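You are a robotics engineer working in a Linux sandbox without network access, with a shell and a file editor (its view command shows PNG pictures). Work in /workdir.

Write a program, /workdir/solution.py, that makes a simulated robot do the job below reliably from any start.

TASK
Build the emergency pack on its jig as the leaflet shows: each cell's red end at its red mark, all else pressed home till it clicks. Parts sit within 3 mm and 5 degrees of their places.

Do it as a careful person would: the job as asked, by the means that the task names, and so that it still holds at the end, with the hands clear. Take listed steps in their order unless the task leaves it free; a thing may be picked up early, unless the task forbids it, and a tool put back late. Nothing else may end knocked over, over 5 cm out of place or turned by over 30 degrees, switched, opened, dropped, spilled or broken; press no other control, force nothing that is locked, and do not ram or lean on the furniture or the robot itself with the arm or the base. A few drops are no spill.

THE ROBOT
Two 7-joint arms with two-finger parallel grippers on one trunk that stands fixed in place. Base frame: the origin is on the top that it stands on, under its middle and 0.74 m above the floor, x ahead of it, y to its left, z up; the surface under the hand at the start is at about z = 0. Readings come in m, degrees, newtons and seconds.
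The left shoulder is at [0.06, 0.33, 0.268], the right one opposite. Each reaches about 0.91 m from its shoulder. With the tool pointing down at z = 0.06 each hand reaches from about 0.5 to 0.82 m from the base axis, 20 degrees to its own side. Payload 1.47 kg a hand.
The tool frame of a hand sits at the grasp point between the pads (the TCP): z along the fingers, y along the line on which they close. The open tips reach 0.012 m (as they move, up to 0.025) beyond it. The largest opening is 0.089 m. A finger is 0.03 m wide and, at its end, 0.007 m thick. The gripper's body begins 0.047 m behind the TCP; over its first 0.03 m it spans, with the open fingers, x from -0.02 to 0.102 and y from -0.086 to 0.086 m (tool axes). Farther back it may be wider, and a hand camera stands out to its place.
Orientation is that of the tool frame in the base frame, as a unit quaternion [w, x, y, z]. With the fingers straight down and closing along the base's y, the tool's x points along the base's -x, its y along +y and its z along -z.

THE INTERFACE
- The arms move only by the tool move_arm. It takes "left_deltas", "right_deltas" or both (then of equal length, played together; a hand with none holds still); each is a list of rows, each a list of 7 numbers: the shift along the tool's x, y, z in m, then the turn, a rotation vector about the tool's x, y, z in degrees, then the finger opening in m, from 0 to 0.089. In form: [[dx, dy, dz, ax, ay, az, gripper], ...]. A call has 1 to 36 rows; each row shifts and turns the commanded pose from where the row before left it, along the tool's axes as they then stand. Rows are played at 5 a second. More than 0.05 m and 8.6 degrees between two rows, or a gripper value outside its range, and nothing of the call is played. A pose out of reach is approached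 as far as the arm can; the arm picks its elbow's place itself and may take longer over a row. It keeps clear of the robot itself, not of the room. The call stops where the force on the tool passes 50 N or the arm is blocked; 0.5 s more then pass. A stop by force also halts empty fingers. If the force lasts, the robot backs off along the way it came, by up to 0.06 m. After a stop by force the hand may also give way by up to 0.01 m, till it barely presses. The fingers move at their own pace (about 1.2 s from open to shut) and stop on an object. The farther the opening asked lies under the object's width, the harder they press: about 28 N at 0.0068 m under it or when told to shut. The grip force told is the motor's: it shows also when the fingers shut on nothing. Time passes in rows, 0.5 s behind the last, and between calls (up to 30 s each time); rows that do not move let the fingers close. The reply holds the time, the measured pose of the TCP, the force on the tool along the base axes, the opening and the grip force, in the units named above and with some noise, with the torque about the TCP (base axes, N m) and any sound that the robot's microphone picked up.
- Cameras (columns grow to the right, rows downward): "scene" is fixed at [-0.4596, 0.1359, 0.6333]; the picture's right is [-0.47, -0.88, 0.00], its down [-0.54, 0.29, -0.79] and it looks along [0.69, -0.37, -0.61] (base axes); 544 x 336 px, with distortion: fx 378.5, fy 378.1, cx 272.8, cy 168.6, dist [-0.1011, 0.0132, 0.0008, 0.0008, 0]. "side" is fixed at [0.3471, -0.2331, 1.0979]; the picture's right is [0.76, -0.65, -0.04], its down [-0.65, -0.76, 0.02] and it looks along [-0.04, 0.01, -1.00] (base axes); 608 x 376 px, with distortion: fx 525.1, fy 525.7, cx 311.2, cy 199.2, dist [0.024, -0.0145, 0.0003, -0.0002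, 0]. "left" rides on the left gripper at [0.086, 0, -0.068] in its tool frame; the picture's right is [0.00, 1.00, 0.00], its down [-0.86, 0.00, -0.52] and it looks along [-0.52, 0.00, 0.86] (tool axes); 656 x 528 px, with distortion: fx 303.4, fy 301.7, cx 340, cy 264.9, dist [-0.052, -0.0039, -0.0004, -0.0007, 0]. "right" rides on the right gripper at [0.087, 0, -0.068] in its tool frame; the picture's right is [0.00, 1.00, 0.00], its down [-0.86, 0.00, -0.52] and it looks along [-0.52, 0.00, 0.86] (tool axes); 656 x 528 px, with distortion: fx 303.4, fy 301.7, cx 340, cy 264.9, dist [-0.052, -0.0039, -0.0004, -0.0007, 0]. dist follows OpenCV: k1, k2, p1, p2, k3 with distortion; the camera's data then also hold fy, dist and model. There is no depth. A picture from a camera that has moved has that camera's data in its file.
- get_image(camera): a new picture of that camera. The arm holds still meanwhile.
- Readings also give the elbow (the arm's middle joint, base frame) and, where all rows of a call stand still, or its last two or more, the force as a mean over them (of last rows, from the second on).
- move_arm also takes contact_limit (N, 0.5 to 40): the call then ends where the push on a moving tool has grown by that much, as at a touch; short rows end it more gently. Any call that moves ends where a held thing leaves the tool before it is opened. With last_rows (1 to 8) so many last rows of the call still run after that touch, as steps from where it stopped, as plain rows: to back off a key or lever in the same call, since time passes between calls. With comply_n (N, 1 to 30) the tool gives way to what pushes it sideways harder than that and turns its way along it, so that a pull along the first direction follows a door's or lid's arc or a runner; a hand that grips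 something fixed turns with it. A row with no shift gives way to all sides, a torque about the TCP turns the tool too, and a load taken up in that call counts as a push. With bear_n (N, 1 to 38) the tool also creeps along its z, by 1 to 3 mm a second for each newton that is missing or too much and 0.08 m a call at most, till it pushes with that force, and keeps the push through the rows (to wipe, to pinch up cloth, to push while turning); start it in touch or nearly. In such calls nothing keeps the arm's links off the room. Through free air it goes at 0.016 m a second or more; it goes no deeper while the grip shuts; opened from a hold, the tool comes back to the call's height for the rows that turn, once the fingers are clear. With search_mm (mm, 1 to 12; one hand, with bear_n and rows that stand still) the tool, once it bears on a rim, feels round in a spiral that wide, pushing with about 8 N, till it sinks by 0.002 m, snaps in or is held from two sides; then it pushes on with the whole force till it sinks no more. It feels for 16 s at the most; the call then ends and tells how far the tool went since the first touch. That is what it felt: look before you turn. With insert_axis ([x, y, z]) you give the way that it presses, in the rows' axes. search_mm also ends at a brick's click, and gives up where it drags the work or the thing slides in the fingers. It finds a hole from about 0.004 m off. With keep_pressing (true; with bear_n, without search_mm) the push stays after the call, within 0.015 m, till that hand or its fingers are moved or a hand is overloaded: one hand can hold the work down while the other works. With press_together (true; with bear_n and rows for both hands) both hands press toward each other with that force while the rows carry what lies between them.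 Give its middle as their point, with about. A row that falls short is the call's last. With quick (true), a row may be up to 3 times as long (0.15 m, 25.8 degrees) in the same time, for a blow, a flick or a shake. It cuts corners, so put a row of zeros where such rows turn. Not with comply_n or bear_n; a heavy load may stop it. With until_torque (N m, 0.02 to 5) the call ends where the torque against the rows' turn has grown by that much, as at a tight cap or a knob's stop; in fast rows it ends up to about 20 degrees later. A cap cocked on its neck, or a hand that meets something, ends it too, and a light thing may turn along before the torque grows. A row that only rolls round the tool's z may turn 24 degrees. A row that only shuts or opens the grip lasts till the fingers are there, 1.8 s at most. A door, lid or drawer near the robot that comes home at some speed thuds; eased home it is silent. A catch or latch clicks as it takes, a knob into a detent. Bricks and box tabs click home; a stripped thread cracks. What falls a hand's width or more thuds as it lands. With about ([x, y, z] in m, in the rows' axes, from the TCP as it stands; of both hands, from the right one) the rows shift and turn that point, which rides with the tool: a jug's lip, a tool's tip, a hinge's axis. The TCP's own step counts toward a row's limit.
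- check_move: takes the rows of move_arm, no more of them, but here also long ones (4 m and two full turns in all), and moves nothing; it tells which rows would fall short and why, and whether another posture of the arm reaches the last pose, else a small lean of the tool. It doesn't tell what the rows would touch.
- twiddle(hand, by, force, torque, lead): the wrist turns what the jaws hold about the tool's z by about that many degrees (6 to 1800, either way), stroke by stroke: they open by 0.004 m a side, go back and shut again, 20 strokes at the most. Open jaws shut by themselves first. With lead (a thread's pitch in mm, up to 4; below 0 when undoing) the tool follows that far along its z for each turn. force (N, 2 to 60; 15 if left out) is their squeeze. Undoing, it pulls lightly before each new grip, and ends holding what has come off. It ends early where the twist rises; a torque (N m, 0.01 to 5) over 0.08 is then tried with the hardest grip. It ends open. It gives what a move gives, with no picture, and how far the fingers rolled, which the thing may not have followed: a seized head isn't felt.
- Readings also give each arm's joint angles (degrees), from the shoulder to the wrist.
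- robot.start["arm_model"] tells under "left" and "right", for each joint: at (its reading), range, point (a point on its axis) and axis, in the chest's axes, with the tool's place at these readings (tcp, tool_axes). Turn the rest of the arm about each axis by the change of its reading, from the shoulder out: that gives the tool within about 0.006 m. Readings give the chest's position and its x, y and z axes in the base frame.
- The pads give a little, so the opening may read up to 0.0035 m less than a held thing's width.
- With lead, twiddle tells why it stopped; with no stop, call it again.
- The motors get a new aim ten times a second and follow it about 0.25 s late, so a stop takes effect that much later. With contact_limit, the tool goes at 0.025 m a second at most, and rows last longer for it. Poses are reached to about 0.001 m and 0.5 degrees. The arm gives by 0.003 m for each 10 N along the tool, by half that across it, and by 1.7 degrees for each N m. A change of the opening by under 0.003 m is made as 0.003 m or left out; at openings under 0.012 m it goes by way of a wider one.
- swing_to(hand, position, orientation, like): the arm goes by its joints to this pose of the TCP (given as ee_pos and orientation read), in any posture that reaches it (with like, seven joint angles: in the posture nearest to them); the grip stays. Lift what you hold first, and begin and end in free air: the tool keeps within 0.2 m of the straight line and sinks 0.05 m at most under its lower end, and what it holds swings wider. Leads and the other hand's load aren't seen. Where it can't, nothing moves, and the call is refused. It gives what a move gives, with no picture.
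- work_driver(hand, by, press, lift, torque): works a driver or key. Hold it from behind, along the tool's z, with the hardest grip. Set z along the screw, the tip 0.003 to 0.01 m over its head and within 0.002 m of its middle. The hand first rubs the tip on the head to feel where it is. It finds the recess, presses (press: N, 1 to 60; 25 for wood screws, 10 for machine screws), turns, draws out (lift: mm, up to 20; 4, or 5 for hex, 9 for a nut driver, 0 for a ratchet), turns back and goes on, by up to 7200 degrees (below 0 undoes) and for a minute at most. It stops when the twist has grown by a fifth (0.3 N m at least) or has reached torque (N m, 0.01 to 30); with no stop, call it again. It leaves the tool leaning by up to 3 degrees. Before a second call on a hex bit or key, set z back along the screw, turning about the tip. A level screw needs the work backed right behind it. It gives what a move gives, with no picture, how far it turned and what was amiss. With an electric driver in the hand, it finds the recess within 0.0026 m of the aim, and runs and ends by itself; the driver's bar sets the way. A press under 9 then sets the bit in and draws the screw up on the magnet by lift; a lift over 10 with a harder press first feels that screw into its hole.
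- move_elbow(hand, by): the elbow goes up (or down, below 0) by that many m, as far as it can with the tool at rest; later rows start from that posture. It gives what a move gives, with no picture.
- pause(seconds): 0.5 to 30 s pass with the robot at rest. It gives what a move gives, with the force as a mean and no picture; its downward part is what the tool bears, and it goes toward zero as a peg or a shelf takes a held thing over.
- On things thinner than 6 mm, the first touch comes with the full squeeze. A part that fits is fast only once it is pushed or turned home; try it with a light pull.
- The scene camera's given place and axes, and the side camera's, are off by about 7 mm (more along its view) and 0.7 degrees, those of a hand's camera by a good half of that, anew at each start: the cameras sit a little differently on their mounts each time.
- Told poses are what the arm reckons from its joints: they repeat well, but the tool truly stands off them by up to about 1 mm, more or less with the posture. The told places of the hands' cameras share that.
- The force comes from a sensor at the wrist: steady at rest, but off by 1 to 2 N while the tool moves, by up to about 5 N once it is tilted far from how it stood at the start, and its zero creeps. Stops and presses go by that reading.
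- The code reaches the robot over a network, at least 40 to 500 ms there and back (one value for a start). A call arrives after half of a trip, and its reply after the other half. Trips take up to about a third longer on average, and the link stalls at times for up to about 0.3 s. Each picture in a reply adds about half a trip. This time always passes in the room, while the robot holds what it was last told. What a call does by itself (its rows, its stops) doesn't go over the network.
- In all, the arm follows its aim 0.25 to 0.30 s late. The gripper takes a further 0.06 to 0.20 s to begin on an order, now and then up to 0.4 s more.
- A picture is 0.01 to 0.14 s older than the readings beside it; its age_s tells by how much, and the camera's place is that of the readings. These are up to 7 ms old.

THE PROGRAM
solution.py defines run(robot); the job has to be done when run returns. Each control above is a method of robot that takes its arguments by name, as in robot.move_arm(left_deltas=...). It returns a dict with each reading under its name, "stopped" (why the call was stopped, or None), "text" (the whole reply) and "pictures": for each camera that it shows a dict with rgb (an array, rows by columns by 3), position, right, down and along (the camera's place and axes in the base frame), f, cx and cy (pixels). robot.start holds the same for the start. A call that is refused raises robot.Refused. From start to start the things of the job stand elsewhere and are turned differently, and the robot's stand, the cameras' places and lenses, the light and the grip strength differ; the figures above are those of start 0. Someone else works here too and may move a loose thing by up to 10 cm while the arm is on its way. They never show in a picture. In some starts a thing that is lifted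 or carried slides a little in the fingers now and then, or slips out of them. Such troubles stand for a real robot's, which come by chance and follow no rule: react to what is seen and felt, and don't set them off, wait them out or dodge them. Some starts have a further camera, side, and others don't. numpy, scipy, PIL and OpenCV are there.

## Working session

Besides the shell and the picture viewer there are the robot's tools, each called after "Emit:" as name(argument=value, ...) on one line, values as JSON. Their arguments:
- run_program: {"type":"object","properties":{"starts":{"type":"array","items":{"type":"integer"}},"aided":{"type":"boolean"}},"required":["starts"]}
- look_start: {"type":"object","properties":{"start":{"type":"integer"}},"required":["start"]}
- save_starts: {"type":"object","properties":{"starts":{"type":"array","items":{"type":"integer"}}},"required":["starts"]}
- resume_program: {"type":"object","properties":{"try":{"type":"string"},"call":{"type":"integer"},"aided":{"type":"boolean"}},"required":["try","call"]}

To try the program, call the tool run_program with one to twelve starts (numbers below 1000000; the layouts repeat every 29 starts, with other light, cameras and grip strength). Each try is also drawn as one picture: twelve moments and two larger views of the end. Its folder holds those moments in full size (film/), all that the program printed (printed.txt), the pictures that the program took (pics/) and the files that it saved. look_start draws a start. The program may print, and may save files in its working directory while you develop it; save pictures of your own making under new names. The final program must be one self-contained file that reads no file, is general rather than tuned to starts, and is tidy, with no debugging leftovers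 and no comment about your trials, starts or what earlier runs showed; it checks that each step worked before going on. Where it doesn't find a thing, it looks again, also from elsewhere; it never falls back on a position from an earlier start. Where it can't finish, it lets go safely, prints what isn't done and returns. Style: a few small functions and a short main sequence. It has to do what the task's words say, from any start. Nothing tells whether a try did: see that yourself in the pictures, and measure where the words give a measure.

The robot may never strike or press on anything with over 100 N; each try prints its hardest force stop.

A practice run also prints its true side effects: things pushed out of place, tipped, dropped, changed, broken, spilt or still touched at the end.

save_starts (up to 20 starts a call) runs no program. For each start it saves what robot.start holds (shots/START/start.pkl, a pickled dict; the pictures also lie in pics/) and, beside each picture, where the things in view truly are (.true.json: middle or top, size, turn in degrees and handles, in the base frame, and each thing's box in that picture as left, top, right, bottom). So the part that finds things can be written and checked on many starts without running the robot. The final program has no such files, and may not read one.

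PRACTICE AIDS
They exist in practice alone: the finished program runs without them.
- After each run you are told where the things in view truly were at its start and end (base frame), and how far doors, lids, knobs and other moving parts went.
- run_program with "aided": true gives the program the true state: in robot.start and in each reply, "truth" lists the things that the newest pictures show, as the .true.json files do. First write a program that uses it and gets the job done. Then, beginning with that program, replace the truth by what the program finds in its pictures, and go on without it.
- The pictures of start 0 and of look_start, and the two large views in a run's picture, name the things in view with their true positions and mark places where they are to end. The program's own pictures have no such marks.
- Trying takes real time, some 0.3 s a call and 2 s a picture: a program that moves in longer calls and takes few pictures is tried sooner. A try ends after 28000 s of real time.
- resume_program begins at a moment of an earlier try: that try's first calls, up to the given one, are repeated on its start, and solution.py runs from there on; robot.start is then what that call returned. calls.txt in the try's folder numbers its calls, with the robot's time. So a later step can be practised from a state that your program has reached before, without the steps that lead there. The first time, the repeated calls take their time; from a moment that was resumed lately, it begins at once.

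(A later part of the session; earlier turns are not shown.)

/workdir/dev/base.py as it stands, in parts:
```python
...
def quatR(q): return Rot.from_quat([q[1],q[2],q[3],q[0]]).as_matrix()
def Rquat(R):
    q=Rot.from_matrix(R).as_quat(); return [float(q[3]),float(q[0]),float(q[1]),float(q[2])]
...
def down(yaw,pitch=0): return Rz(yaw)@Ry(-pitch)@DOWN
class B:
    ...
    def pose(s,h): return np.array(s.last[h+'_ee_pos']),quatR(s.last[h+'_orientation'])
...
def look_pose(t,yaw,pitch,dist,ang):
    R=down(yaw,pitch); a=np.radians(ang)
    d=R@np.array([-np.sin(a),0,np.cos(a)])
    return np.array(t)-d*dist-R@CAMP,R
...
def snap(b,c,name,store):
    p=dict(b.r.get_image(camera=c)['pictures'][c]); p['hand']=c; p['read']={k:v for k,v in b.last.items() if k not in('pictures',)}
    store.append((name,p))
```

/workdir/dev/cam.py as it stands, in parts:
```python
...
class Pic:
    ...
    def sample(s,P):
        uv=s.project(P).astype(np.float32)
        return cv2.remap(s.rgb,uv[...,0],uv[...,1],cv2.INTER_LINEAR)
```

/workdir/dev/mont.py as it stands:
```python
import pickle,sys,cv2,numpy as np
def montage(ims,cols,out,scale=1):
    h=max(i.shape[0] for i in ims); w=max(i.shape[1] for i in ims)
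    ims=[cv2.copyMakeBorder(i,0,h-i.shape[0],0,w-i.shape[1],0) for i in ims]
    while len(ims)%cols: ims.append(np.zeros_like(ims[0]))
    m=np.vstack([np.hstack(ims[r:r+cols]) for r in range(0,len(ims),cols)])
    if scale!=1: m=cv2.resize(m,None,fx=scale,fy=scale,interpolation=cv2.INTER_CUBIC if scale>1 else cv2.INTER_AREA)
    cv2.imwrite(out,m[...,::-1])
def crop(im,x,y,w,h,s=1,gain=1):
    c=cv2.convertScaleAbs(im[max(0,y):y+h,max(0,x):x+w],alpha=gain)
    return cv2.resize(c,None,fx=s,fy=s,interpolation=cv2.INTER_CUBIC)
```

View /workdir/view/a.png

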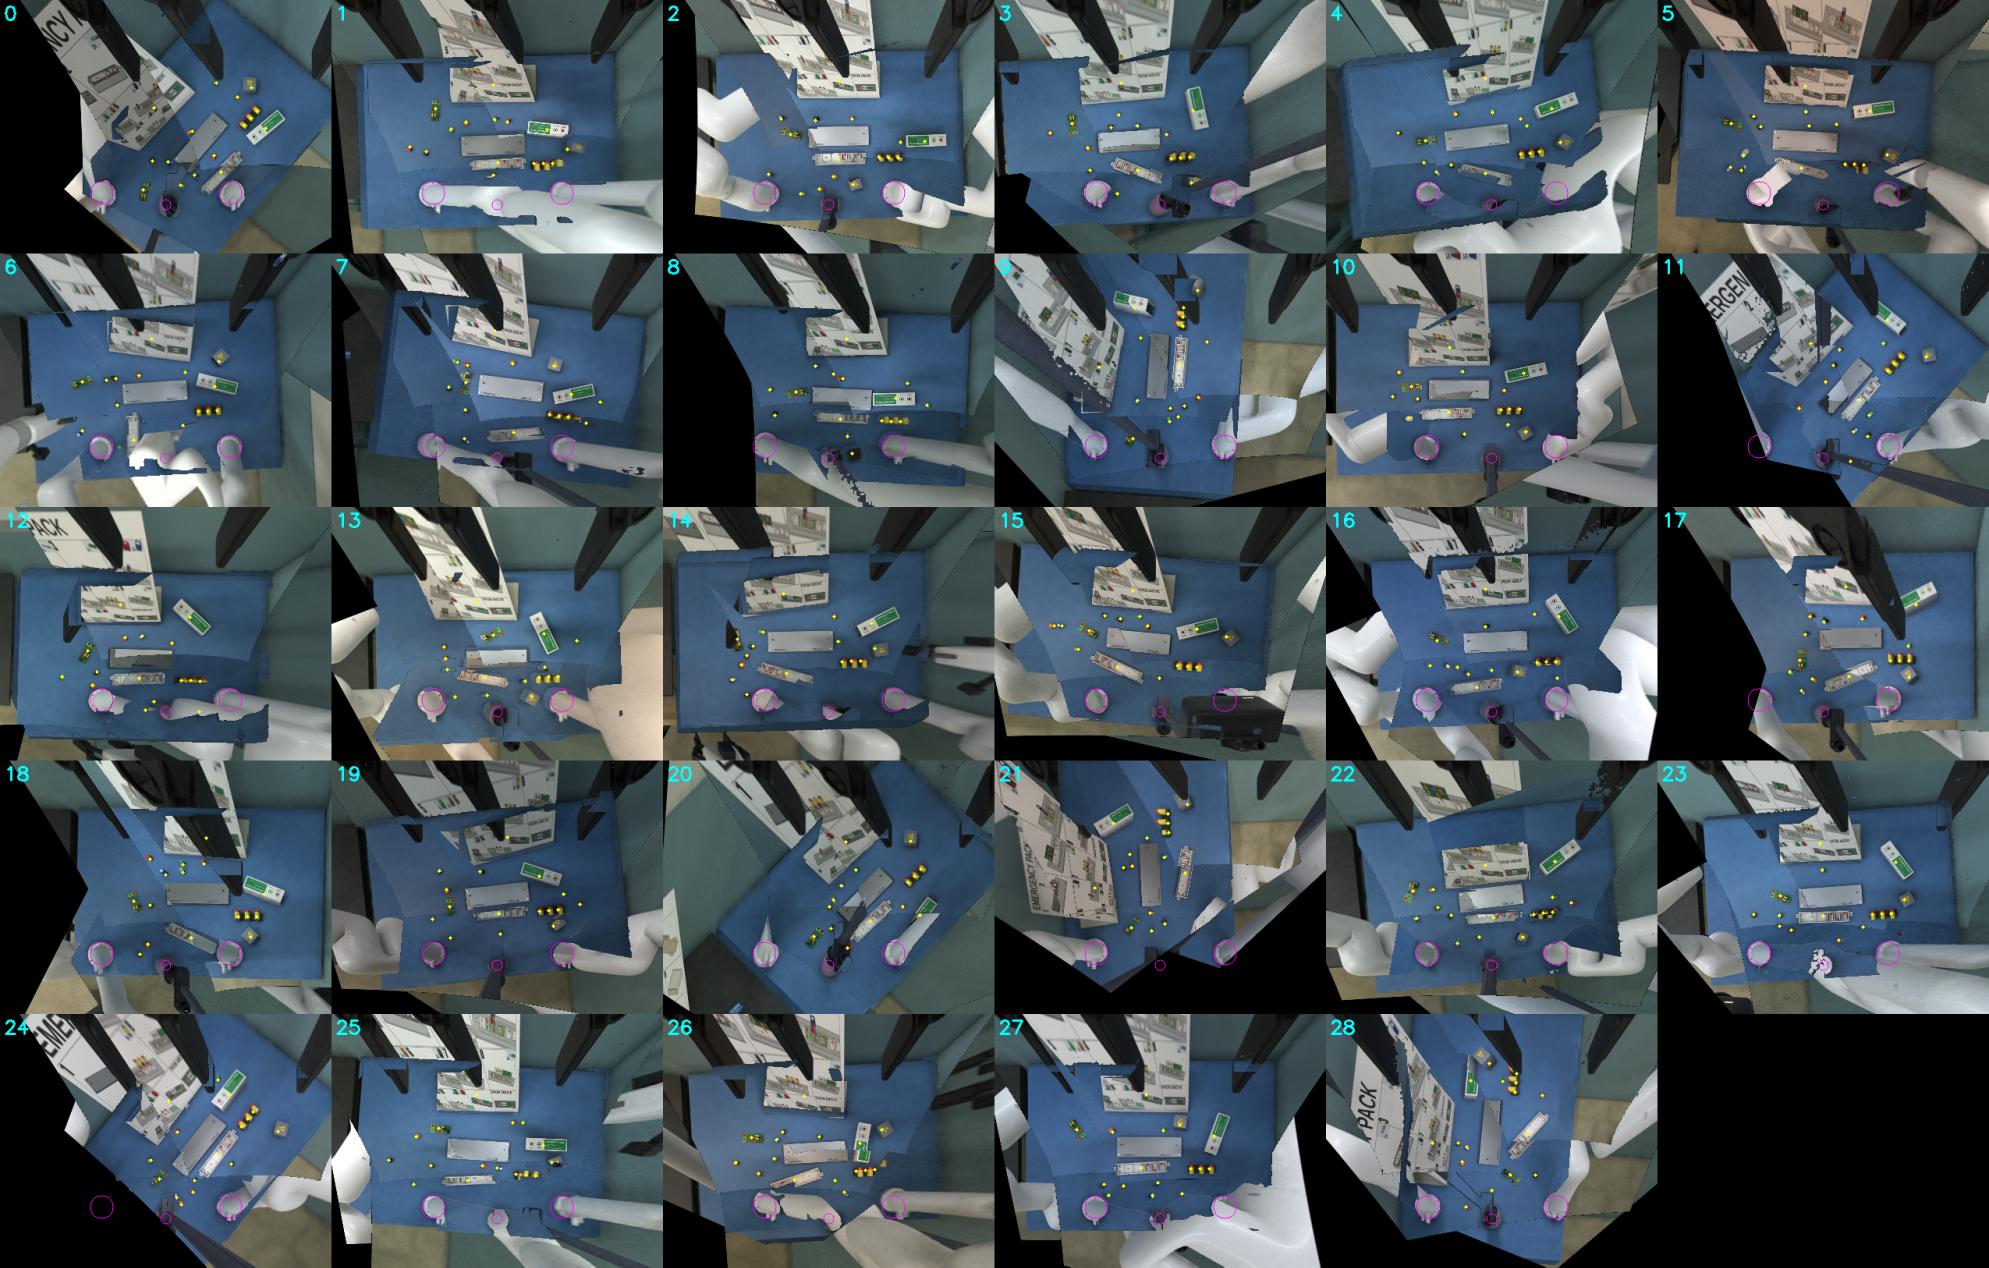

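```bash
cd /workdir; cat > dev/kin.py <<'E'
import numpy as np
from scipy.spatial.transform import Rotation as Rot
class Chain:
    def __init__(s,model,chest):
        s.at=np.radians(model['at']); s.lim=np.radians(model['range'])
        s.point=np.array(model['point'])+chest
        s.axis=np.array(model['axis']); s.axis/=np.linalg.norm(s.axis,axis=1)[:,None]
        s.tcp=np.array(model['tcp'])+chest
        s.tool=Rot.from_matrix(np.array(model['tool_axes']).T).as_matrix()
        s.K=np.array([np.cross(np.eye(3),a) for a in s.axis]); s.sign=np.sign(s.axis[0,2]); s.foot=s.point[0,:2]
    def forward(s,q):
        d=np.atleast_2d(q)-s.at; R=np.eye(3)[None]; t=np.zeros((len(d),3)); P=[];A=[]
        for i in range(7):
            P.append(R@s.point[i]+t); A.append(R@s.axis[i]+0*t)
            a=d[:,i,None,None]
            R=R@(np.eye(3)+np.sin(a)*s.K[i]+(1-np.cos(a))*(s.K[i]@s.K[i])); t=P[-1]-R@s.point[i]
        return R@s.tcp+t,R@s.tool,np.stack(P,1),np.stack(A,1)
    def seed(s,p,R):
        w=p-.15*R[:,:,2]; az=np.arctan2(*(w[:,:2]-s.foot).T[::-1])
        rel=(np.arctan2(-R[:,0,1],R[:,1,1])-az)%(2*np.pi)-np.pi
        q=np.tile(np.radians([0,10,0,120,0,50,0.]),(len(p),1)); q[:,0]=s.sign*az; q[:,6]=-s.sign*rel
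        return q
    def inverse(s,p,R,q=None):
        p=np.reshape(p,(-1,3)); R=np.reshape(R,(-1,3,3))
        q=s.seed(p,R) if q is None else np.array(q).reshape(-1,7)+np.zeros((len(p),1))
        for it in range(40):
            x,X,P,A=s.forward(q)
            e=np.c_[p-x,.2*Rot.from_matrix(R@X.transpose(0,2,1)).as_rotvec()]
            J=np.concatenate([np.cross(A,x[:,None]-P),.2*A],2)
            w=np.zeros_like(q); aim=np.zeros_like(q)
            if it<32:
                w[:,2]=1e-5; w[:,6]=1e-4*(abs(q[:,6])>2.5); aim[:,6]=2.5*np.sign(q[:,6])
            H=J@J.transpose(0,2,1)+np.eye(7)*(w[:,None]+(1e-3 if it<8 else 3e-5))
            dq=np.linalg.solve(H,J@e[...,None]+(w*(aim-q))[...,None])[...,0]
            dq/=np.maximum(1,abs(dq).max(1)/.3)[:,None]
            q=np.clip(q+dq,s.lim[:,0]+.06,s.lim[:,1]-.06)
        return q,np.linalg.norm(e,axis=1)<3e-4
E
python3 -c "
import sys,time; sys.path.insert(0,'dev')
from base import *; from kin import *
s=pickle.load(open('shots/4/start.pkl','rb'))
C={h:Chain(s['arm_model'][h],np.array(s['chest position'])) for h in('left','right')}
S=pickle.load(open('runs/006_start4/S.pkl','rb'))
for n,p in S[::4]:
    h=p['hand']; r=p['read']; x,X,_,_=C[h].forward(np.radians(r[h+'_joint angles']))
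    print(h,np.round(1e3*(x[0]-r[h+'_ee_pos']),1),np.round(np.degrees(Rot.from_matrix(X[0].T@quatR(r[h+'_orientation'])).as_rotvec()),2))
for h in C:
  x,X,P,A=C[h].forward(np.zeros(7)); print(np.round(P[0],4),np.round(A[0],2),x,np.round(X,2))
h='right'
for r in (.17,.2,.25,.35,.5,.7,.73):
  ys=np.array([0,15,30,90,180,330.])
  t=time.time(); q,ok=C[h].inverse([[.06+r,-.33,.02]]*6,[down(y) for y in ys]); print(r,ok,time.time()-t); print(np.degrees(q[[0,1,3]]).round())
"
```

```text
left [-0.2  0.3  0. ] [-0.07 -0.01  0.16]
left [-0.4 -0.  -0.1] [-0.03 -0.04 -0.03]
left [-0.1  0.6 -0.2] [ 0.05 -0.   -0.06]
left [ 0.1 -0.   0.1] [0.04 0.01 0.08]
left [ 0.2  0.5 -0.1] [-0.08 -0.05  0.04]
right [ 0.3  0.1 -0.1] [-0.01 -0.03 -0.04]
right [0.2 0.3 0.3] [-0.06 -0.02  0.06]
right [-0.3  0.1 -0.1] [ 0.11 -0.09  0.2 ]
right [-0.4  0.2  0.3] [-0.01  0.06  0.01]
right [-0.4 -0.3  0.2] [-0.08 -0.05  0.12]
[[ 0.0599  0.3301  0.268 ]
 [ 0.0599  0.3301  0.268 ]
 [ 0.0599  0.3301  0.561 ]
 [ 0.1124  0.33    0.561 ]
 [ 0.0348  0.3301  0.9034]
 [ 0.0348  0.3301  0.9034]
 [-0.0413  0.3301  1.0005]] [[ 0.  0. -1.]
 [ 0.  1.  0.]
 [ 0. -0. -1.]
 [ 0.  1. -0.]
 [ 0.  0. -1.]
 [ 0.  1.  0.]
 [ 0.  0. -1.]] [[-0.0413686   0.33005682  1.15026467]] [[[-1. -0. -0.]
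  [ 0. -1. -0.]
  [-0. -0.  1.]]]
[[ 0.0599 -0.3299  0.268 ]
 [ 0.0599 -0.3299  0.268 ]
 [ 0.0599 -0.3299  0.561 ]
 [ 0.1124 -0.3299  0.5611]
 [ 0.035  -0.3299  0.9036]
 [ 0.035  -0.3299  0.9036]
 [-0.041  -0.3299  1.0006]] [[ 0.  0.  1.]
 [ 0.  1.  0.]
 [ 0.  0.  1.]
 [ 0.  1.  0.]
 [ 0. -0.  1.]
 [-0.  1.  0.]
 [-0.  0.  1.]] [[-0.04097746 -0.32986183  1.15042607]] [[[-1.  0. -0.]
  [-0. -1.  0.]
  [-0.  0.  1.]]]
0.17 [False False False False False False] 0.011913537979125977
[[-23. -50.  55. 178.  60.  46. 150.]
 [-11. -49.  36. 178.  42.  41. 145.]
 [ -0. -54.   0. 178.   0.  42.  90.]]
0.2 [False False False False False False] 0.013875007629394531
[[-29. -30.  48. 178.  48.  30. 151.]
 [-16. -27.  29. 178.  31.  25. 147.]
 [ -0. -26.   0. 178.   0.  23.  90.]]
0.25 [ True  True  True  True  True  True] 0.011688232421875
[[-45. -18.  57. 171.  40.  24. 153.]
 [-26. -14.  33. 173.  22.  20. 151.]
 [ -0. -12.   0. 173.  -0.  19.  90.]]
0.35 [ True  True  True  True  True  True] 0.010289907455444336
[[ 81.  22. -74. 151.  45.  31. 147.]
 [ 34.   5. -32. 154.   8.  22. 159.]
 [ -0.   4.   0. 154.  -0.  22.  90.]]
0.5 [ True  True  True  True  True  True] 0.010326147079467773
[[ 47.  37. -49. 119.  43.  43. 151.]
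 [ 29.  29. -30. 121.  24.  36. 148.]
 [ -0.  25.  -0. 122.  -0.  33.  90.]]
0.7 [ True  True  True  True  True  True] 0.010656595230102539
[[ 21.  72. -49.  52.  49.  72. 163.]
 [ 15.  67. -32.  54.  32.  67. 153.]
 [ -0.  63.  -0.  55.  -0.  63.  90.]]
0.73 [False False False False False False] 0.010824441909790039
[[  5.  83. -29.  20.  29.  80. 172.]
 [  2.  85. -18.  14.  18.  81. 163.]
 [  0.  79.  -0.  25.   0.  76.  90.]]
```

```bash
cd /workdir; cat > dev/explore.py <<'E'
def chains(robot):
    s=robot.start
    return {h:Chain(s['arm_model'][h],np.array(s['chest position'])) for h in('left','right')}
def swing(b,C,h,p,R,quiet=False):
    q,ok=C[h].inverse(p,R); t0=b.last['time_s']; q0=np.array(b.last[h+'_joint angles'])
    if not ok[0]: print('no ik',p); return False
    try: b.last=b.r.swing_to(hand=h,position=[float(v) for v in p],orientation=Rquat(R),like=[float(v) for v in np.degrees(q[0])])
    except b.r.Refused as e: print('refused',e); return False
    x,X=b.pose(h)
    if not quiet: print(h,np.round(1e3*(x-p),1),round(np.degrees(Rot.from_matrix(X.T@R).magnitude()),2),np.round(np.degrees(q[0])),'dq',np.round(b.last[h+'_joint angles']-np.degrees(q[0])),'max',abs(q0-np.degrees(q[0])).max().round(),'dt',round(b.last['time_s']-t0,1),b.last['stopped'])
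    return True
def grip(b,h,g):
    b.grip[h]=g; b.last=b.r.move_arm(**{h+'_deltas':[[0,0,0,0,0,0,g]]}); return b.last
E
cat dev/base.py dev/kin.py dev/explore.py > solution.py; cat >> solution.py <<'E'
def run(robot):
    b=B(robot); S=[]; C=chains(robot)
    L=np.array([.36,.12,.30])
    swing(b,C,'left',L,down(90)); print(b.last['text'])
    p,R=look_pose(L+[0,0,.01],90,59,.20,31)
    swing(b,C,'right',p,R)
    for yaw in (180,90):
        swing(b,C,'left',L,down(yaw))
        for g in (.089,.06,.04,.025,.012,0):
            t=b.last['time_s']; r=grip(b,'left',g); print(g,r['left_opening'],r['left_grasp_force'],round(r['time_s']-t,1))
            snap(b,'right','grip',S)
            if yaw==90: snap(b,'left','own',S)
    p,R=look_pose(L+[0,0,.1],90,59,.3,25)
    swing(b,C,'right',p,R); grip(b,'left',.089)
    for yaw in (90,180,270):
        swing(b,C,'left',L,down(yaw)); snap(b,'right','hand',S)
    for g in (.089,.06,.04,.025,.012,0):
        grip(b,'right',g); snap(b,'right','own',S)
    grip(b,'right',.089)
    swing(b,C,'right',np.array([.35,-.45,.3]),down(90))
    for t,yaw,pitch in [([0,0,.1],200,30),([0,0,.3],200,55),([.06,-.33,.1],240,30)]:
        p,R=look_pose(t,yaw,pitch,.45,25)
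        if swing(b,C,'left',p,R): snap(b,'left','pole',S)
    pickle.dump(S,open('S.pkl','wb'))
E
```

```text
(no output)
```

Emit:
run_program(starts=[23])

```text
start 23: the program ran to its end; ended at 73 s after 62 calls; force stops 0; side effects: none; picture: runs/007_start23/film.png
truly, at the start (base frame, m): white pack case middle [0.251, -0.001, 0.008], turned -87.0 degrees; charger board middle [0.355, 0.22, 0.01], turned -115.0 degrees; yellow cell middle [0.26, -0.251, 0.015], turned -86.0 degrees; yellow cell middle [0.263, -0.299, 0.015], turned -86.0 degrees; yellow cell middle [0.266, -0.347, 0.015], turned -86.0 degrees; blue relay middle [0.256, 0.224, 0.009], turned -103.0 degrees; red fuse middle [0.128, -0.081, 0.006], turned 103.0 degrees; orange mains terminal middle [0.202, 0.226, 0.007], turned -10.0 degrees; green lamp terminal middle [0.49, 0.005, 0.007], turned 100.0 degrees; cord grip middle [0.259, 0.357, 0.006], turned 50.0 degrees; cord grip middle [0.179, 0.164, 0.006], turned -100.0 degrees; long pack lid middle [0.528, -0.37, 0.015], turned -144.0 degrees; grey terminal cover middle [0.336, -0.416, 0.015], turned 119.0 degrees; green charge lens middle [0.197, -0.202, 0.007], turned 69.0 degrees; emergency pack leaflet middle [0.626, 0.018, 0.133], turned -88.0 degrees
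truly, at the end (base frame, m): white pack case middle [0.251, -0.001, 0.008], turned -87.0 degrees; charger board middle [0.355, 0.22, 0.01], turned -115.0 degrees; yellow cell middle [0.26, -0.251, 0.015], turned -86.0 degrees; yellow cell middle [0.263, -0.299, 0.015], turned -86.0 degrees; yellow cell middle [0.266, -0.347, 0.015], turned -86.0 degrees; blue relay middle [0.256, 0.224, 0.009], turned -103.0 degrees; red fuse middle [0.128, -0.081, 0.006], turned 103.0 degrees; orange mains terminal middle [0.202, 0.226, 0.007], turned -10.0 degrees; green lamp terminal middle [0.49, 0.005, 0.007], turned 100.0 degrees; cord grip middle [0.259, 0.357, 0.006], turned 50.0 degrees; cord grip middle [0.179, 0.164, 0.006], turned -100.0 degrees; long pack lid middle [0.528, -0.37, 0.015], turned -144.0 degrees; grey terminal cover middle [0.336, -0.416, 0.015], turned 119.0 degrees; red test button middle [0.159, -0.379, 0.007], turned 142.0 degrees; green charge lens middle [0.197, -0.202, 0.007], turned 69.0 degrees
left [-0.6 -0.2  0.4] 0.16 [ 35. -22.   0. 127.  -0.  75. -55.] dq [-2. -0.  1. -0.  1.  0. -0.] max 86.0 dt 2.6 None
time_s: 2.6
left_ee_pos: [0.3594, 0.1198, 0.3004]
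left_orientation: [0.0, 0.708, -0.706, 0.0]
left_ft_force: [0.1, -0.1, 0.1]
left_moment: [0.02, 0.01, 0.0]
left_opening: 0.0888
left_grasp_force: 0.2
left_joint angles: [33.3, -22.0, 1.5, 126.7, 0.5, 75.3, -55.3]
left_elbow: [0.0081, 0.3619, 0.5589]
right_ee_pos: [0.4002, -0.3305, 0.3489]
right_orientation: [0.0, -0.001, 1.0, 0.0]
right_ft_force: [0.1, -0.1, 0.1]
right_moment: [0.01, 0.02, 0.01]
right_opening: 0.0888
right_grasp_force: 0.0
right_joint angles: [75.7, -50.2, -46.4, 119.7, -34.2, 98.2, -143.9]
right_elbow: [0.0471, -0.5349, 0.4829]
chest position: [0.0001, 0.0001, 0.2681]
chest axes: [[1.0, 0.0, 0.0], [0.0, 1.0, 0.0], [0.0, 0.0, 1.0]]
right [-0.2  0.3 -0.3] 0.35 [ 34. -25.  -0. 139.  69.  50.  83.] dq [ 0.  0. -0. -0.  0.  0.  0.] max 227.0 dt 5.7 None
left [-0.2  0.   0.1] 0.16 [ 35. -22.   0. 127.  -0.  75.  35.] dq [-2.  0.  2. -0.  1.  0. -1.] max 90.0 dt 2.8 None
0.089 0.0888 0.1 1.0
0.06 0.0601 0.0 1.8
0.04 0.0399 0.1 1.8
0.025 0.0248 0.0 1.9
0.012 0.012 0.1 1.7
0 0.0 22.6 1.8
left [-0.3 -0.6 -0.4] 0.23 [ 35. -22.   0. 127.  -0.  75. -55.] dq [ 2. -0. -1.  0. -0. -0.  0.] max 89.0 dt 3.3 None
0.089 0.0888 0.1 2.2
0.06 0.0596 0.1 2.4
0.04 0.0399 0.0 2.1
0.025 0.0248 0.0 2.3
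0.012 0.012 0.1 2.0
0 0.0 22.5 2.2
right [ 0.4 -0.1  0.1] 0.18 [ 12. -34.  -1. 128.  58.  78.  93.] dq [-0.  0.  0. -0.  0.  0. -0.] max 28.0 dt 2.3 None
left [-0.4  0.3 -0.4] 0.23 [ 35. -22.   0. 127.  -0.  75. -55.] dq [ 1. -0. -1.  0. -0. -0.  0.] max 1.0 dt 1.0 None
left [ 0.  -0.4  0.2] 0.16 [ 35. -22.   0. 127.  -0.  75.  35.] dq [-2.  0.  2. -0.  1.  0. -1.] max 90.0 dt 3.2 None
left [ 0.  -0.2 -0.1] 0.18 [ 35. -22.   0. 127.  -0.  75. 125.] dq [-4. -0.  4. -0.  1.  0. -1.] max 91.0 dt 3.2 None
right [-0.4 -0.4 -0.6] 0.32 [-23. -33.   0. 135.  -0.  78.  68.] dq [ 1.  0. -1.  0.  0. -0. -0.] max 59.0 dt 2.2 None
left [-0.3 -0.1 -0.1] 0.24 [ 33. -22.  -0. 122.  24.  99.  53.] dq [-1. -0.  0.  0.  0. -0. -0.] max 71.0 dt 2.4 None
left [ 0.1  0.2 -0.3] 0.18 [ 15.   2.  -0.  94.  36. 127.  45.] dq [ 3. -0. -3.  0. -0.  0. -0.] max 28.0 dt 2.0 None
left [-0.6  0.2 -0.1] 0.25 [ 63. -19.  -0. 125.  29.  60. 111.] dq [-2. -0.  2.  0.  1.  0. -1.] max 67.0 dt 2.6 None
```

```bash
cd /workdir; python3 -c "
import sys; sys.path.insert(0,'dev')
from mont import *; from cam import *; from base import *
S=pickle.load(open('runs/007_start23/S.pkl','rb'))
print([(i,n) for i,(n,p) in enumerate(S)])
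def ortho(p,axis,off,rng=(-.06,.06,-.07,.04),s=.0002,gain=3):
    r=p['read']; x=np.array(r['left_ee_pos']); X=quatR(r['left_orientation'])
    a,z=np.meshgrid(np.arange(rng[0],rng[1],s),np.arange(rng[2],rng[3],s))
    P=np.stack([a,0*a+off,z] if axis==0 else [0*a+off,a,z],-1)
    im=(255*(Pic(p).sample(P@X.T+x)/255.)**.55).astype(np.uint8)
    for v in np.arange(-.3,.3,.01):
        u=int(round((v-rng[0])/s)); w=int(round((v-rng[2])/s))
        for v2 in np.arange(-.3,.3,.01): cv2.circle(im,(u,int(round((v2-rng[2])/s))),2 if abs(v)>1e-6 and abs(v2)>1e-6 else 3,(255,0,0) if abs(v)>1e-6 and abs(v2)>1e-6 else (255,255,0),-1)
    return im
G=[p for n,p in S if n=='grip']
montage([ortho(G[0],0,.048),ortho(G[3],0,.016),ortho(G[5],0,.004),ortho(G[6],1,.01),ortho(G[9],1,.01),ortho(G[11],1,.01)],3,'view/a.png')
montage([p['rgb'] for n,p in S if n in('hand','pole')],3,'view/b.png')
"
```

```text
[(0, 'grip'), (1, 'grip'), (2, 'grip'), (3, 'grip'), (4, 'grip'), (5, 'grip'), (6, 'grip'), (7, 'own'), (8, 'grip'), (9, 'own'), (10, 'grip'), (11, 'own'), (12, 'grip'), (13, 'own'), (14, 'grip'), (15, 'own'), (16, 'grip'), (17, 'own'), (18, 'hand'), (19, 'hand'), (20, 'hand'), (21, 'own'), (22, 'own'), (23, 'own'), (24, 'own'), (25, 'own'), (26, 'own'), (27, 'pole'), (28, 'pole'), (29, 'pole')]
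```

View /workdir/view/a.png

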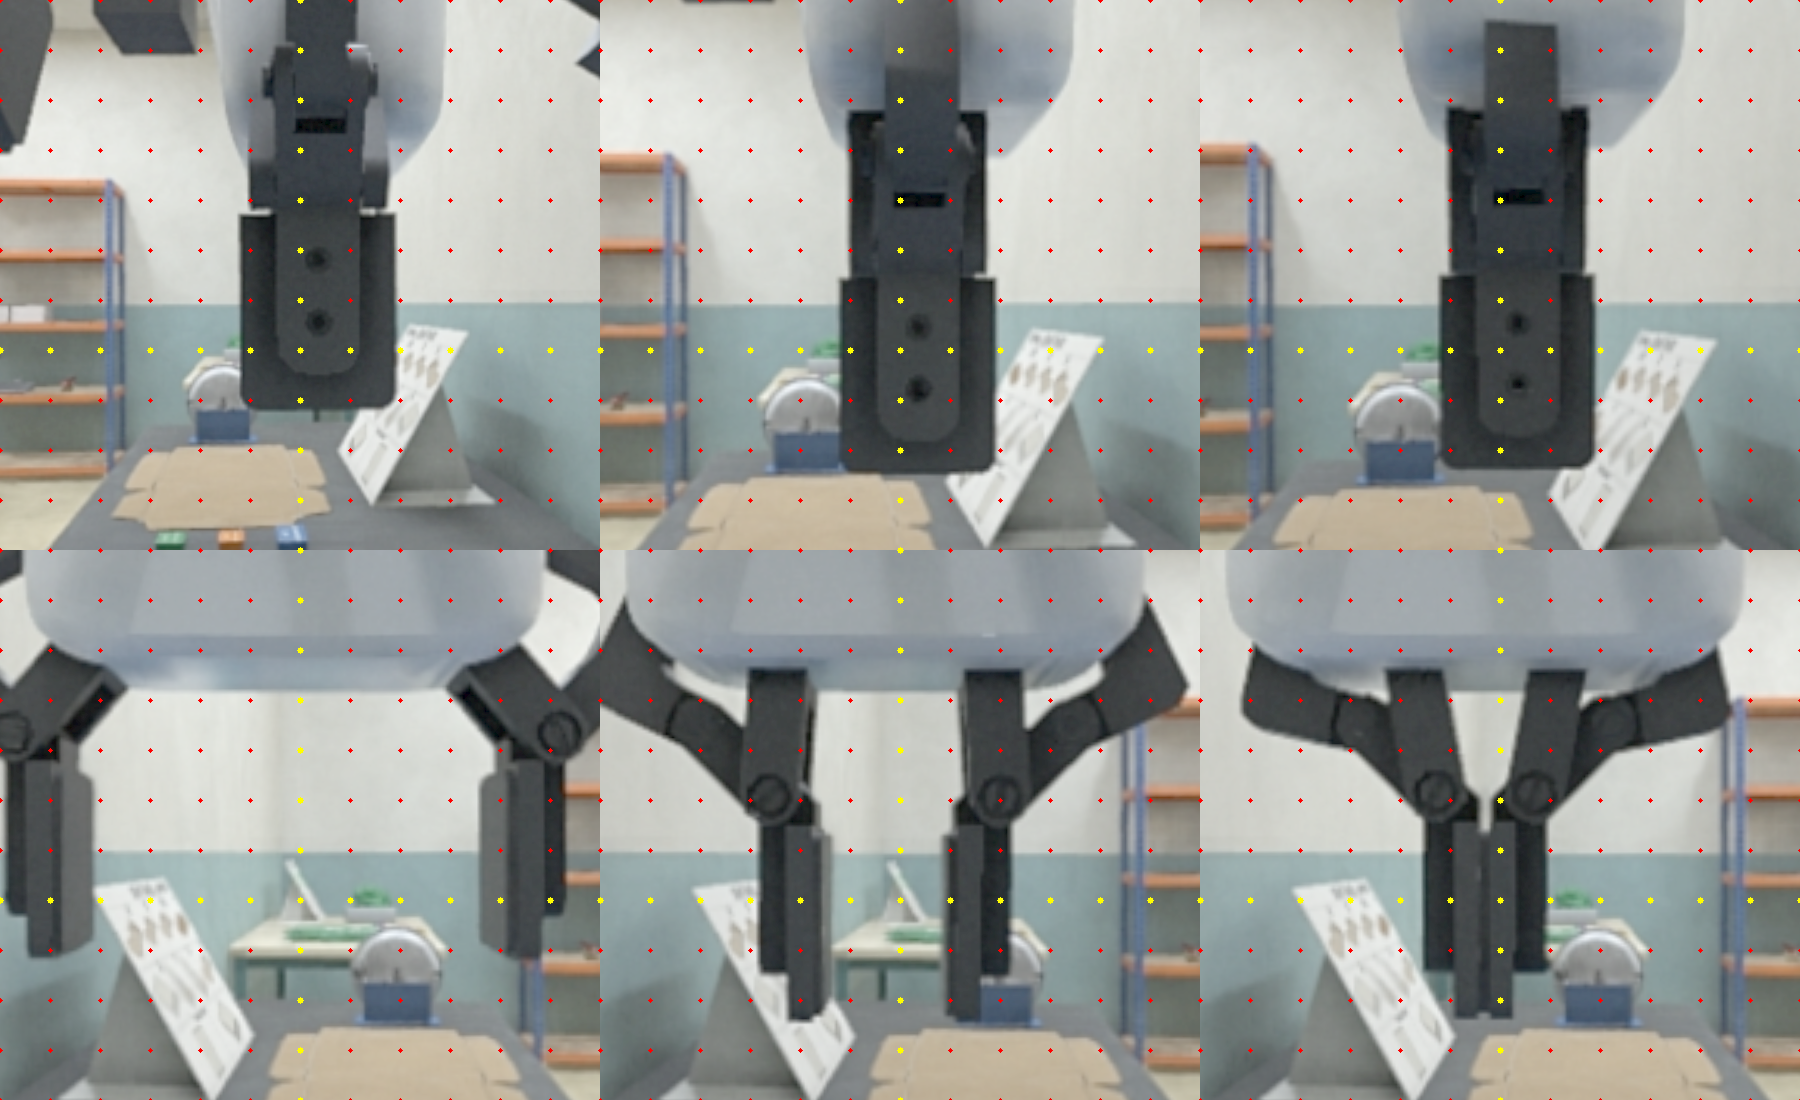

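View /workdir/view/b.png

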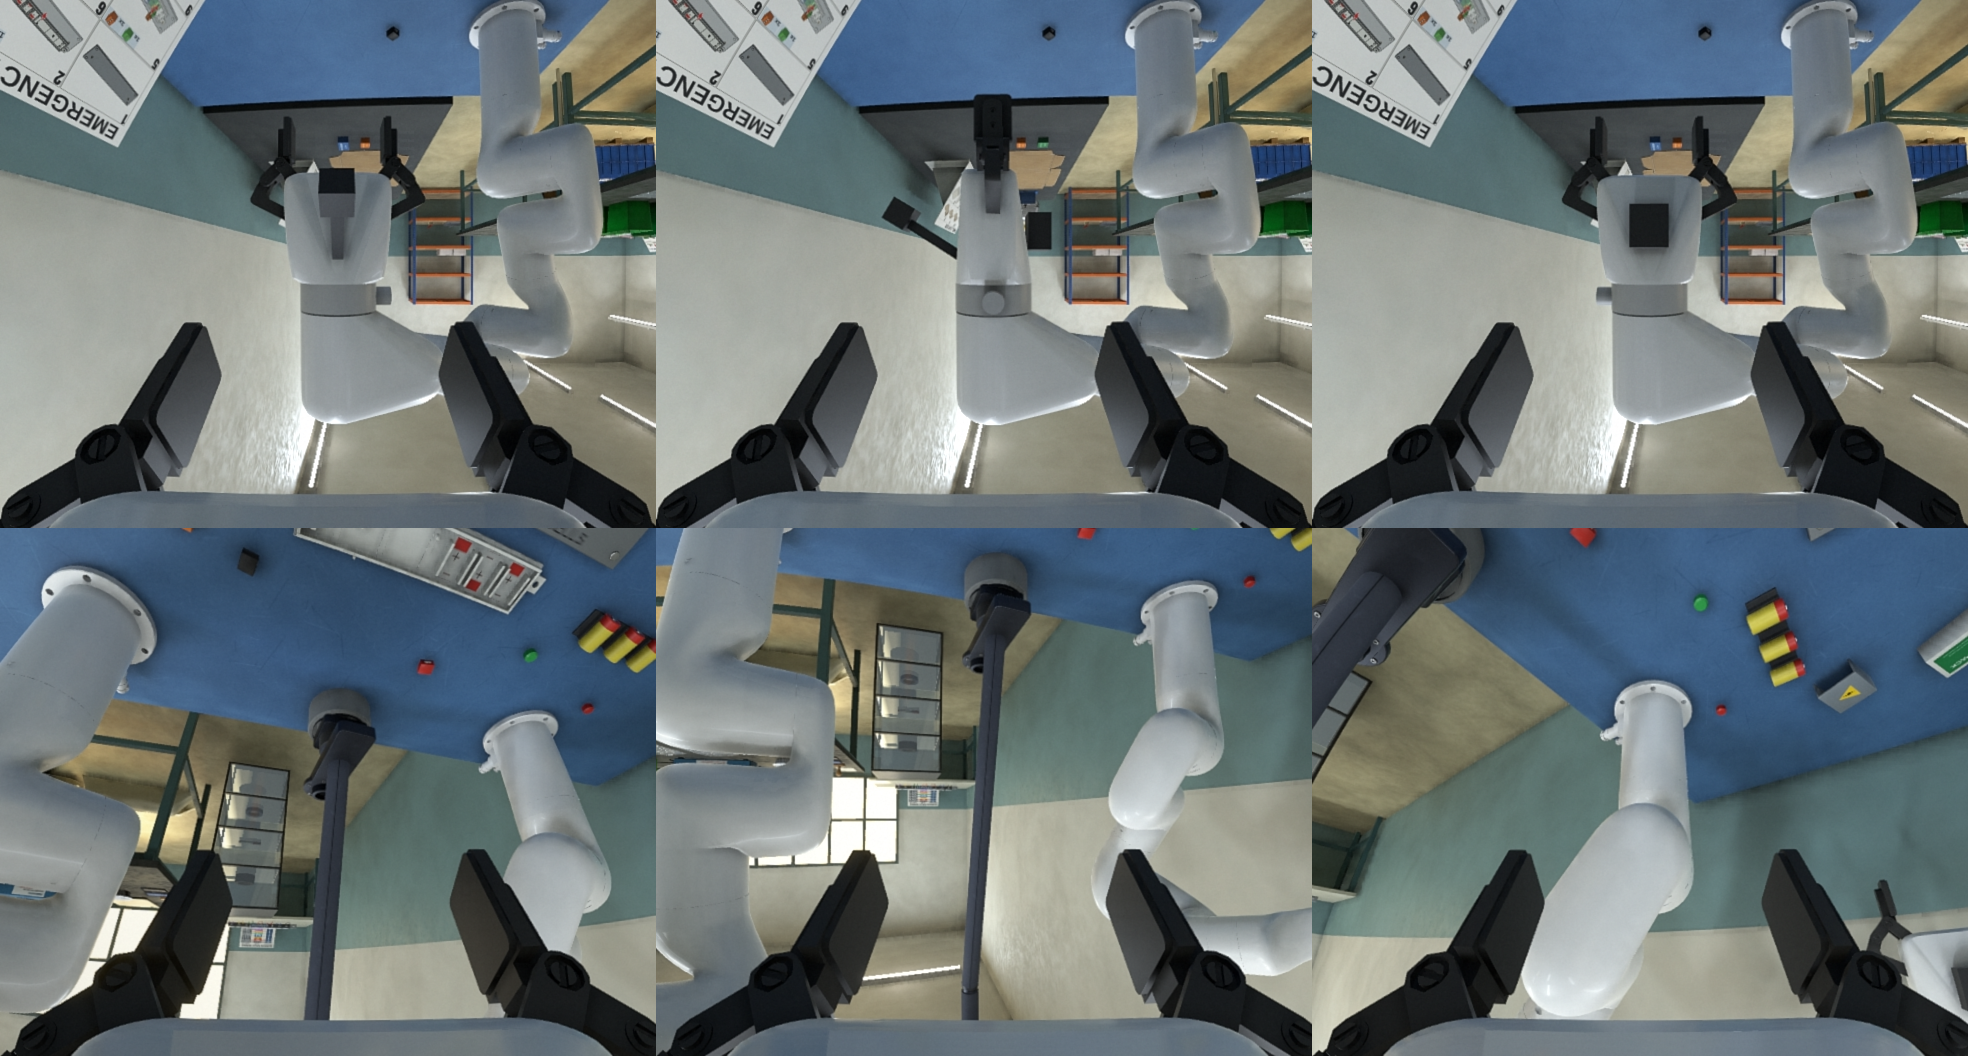

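```bash
cd /workdir; python3 -c "
import sys; sys.path.insert(0,'dev')
from mont import *; from cam import *; from base import *
S=pickle.load(open('runs/007_start23/S.pkl','rb'))
def ortho(p,O,U,V,rng,s,step):
    a,z=np.meshgrid(np.arange(rng[0],rng[1],s),np.arange(rng[2],rng[3],s))
    im=(255*(Pic(p).sample(O+a[...,None]*U+z[...,None]*V)/255.)**.7).astype(np.uint8)
    for v in np.arange(-1,1,step):
        for v2 in np.arange(-1,1,step): 
            z0=abs(v)<1e-6 or abs(v2)<1e-6; k=abs(v*10-round(v*10))<1e-6 and abs(v2*10-round(v2*10))<1e-6
            cv2.circle(im,(int(round((v-rng[0])/s)),int(round((v2-rng[2])/s))),3 if k else 1,(255,255,0) if z0 else (255,0,0),-1)
    return im
ims=[]
for i,ax in ((19,0),(20,1)):
    p=S[i][1]; r=p['read']; x=np.array(r['left_ee_pos']); X=quatR(r['left_orientation'])
    ims.append(ortho(p,x,X[:,ax],X[:,2],(-.12,.12,-.32,.04),.0005,.02))
s=pickle.load(open('shots/2/start.pkl','rb')); ims.append(ortho(s['pictures']['side'],np.zeros(3),np.array([1,0,0]),np.array([0,0,-1]),(-.25,.15,-.6,.05),.001,.02))
s=pickle.load(open('shots/4/start.pkl','rb')); ims.append(ortho(s['pictures']['side'],np.zeros(3),np.array([1,0,0]),np.array([0,0,-1]),(-.4,.15,-1.,.05),.0015,.05))
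montage(ims,4,'view/a.png')
"
```

```text
(no output)
```

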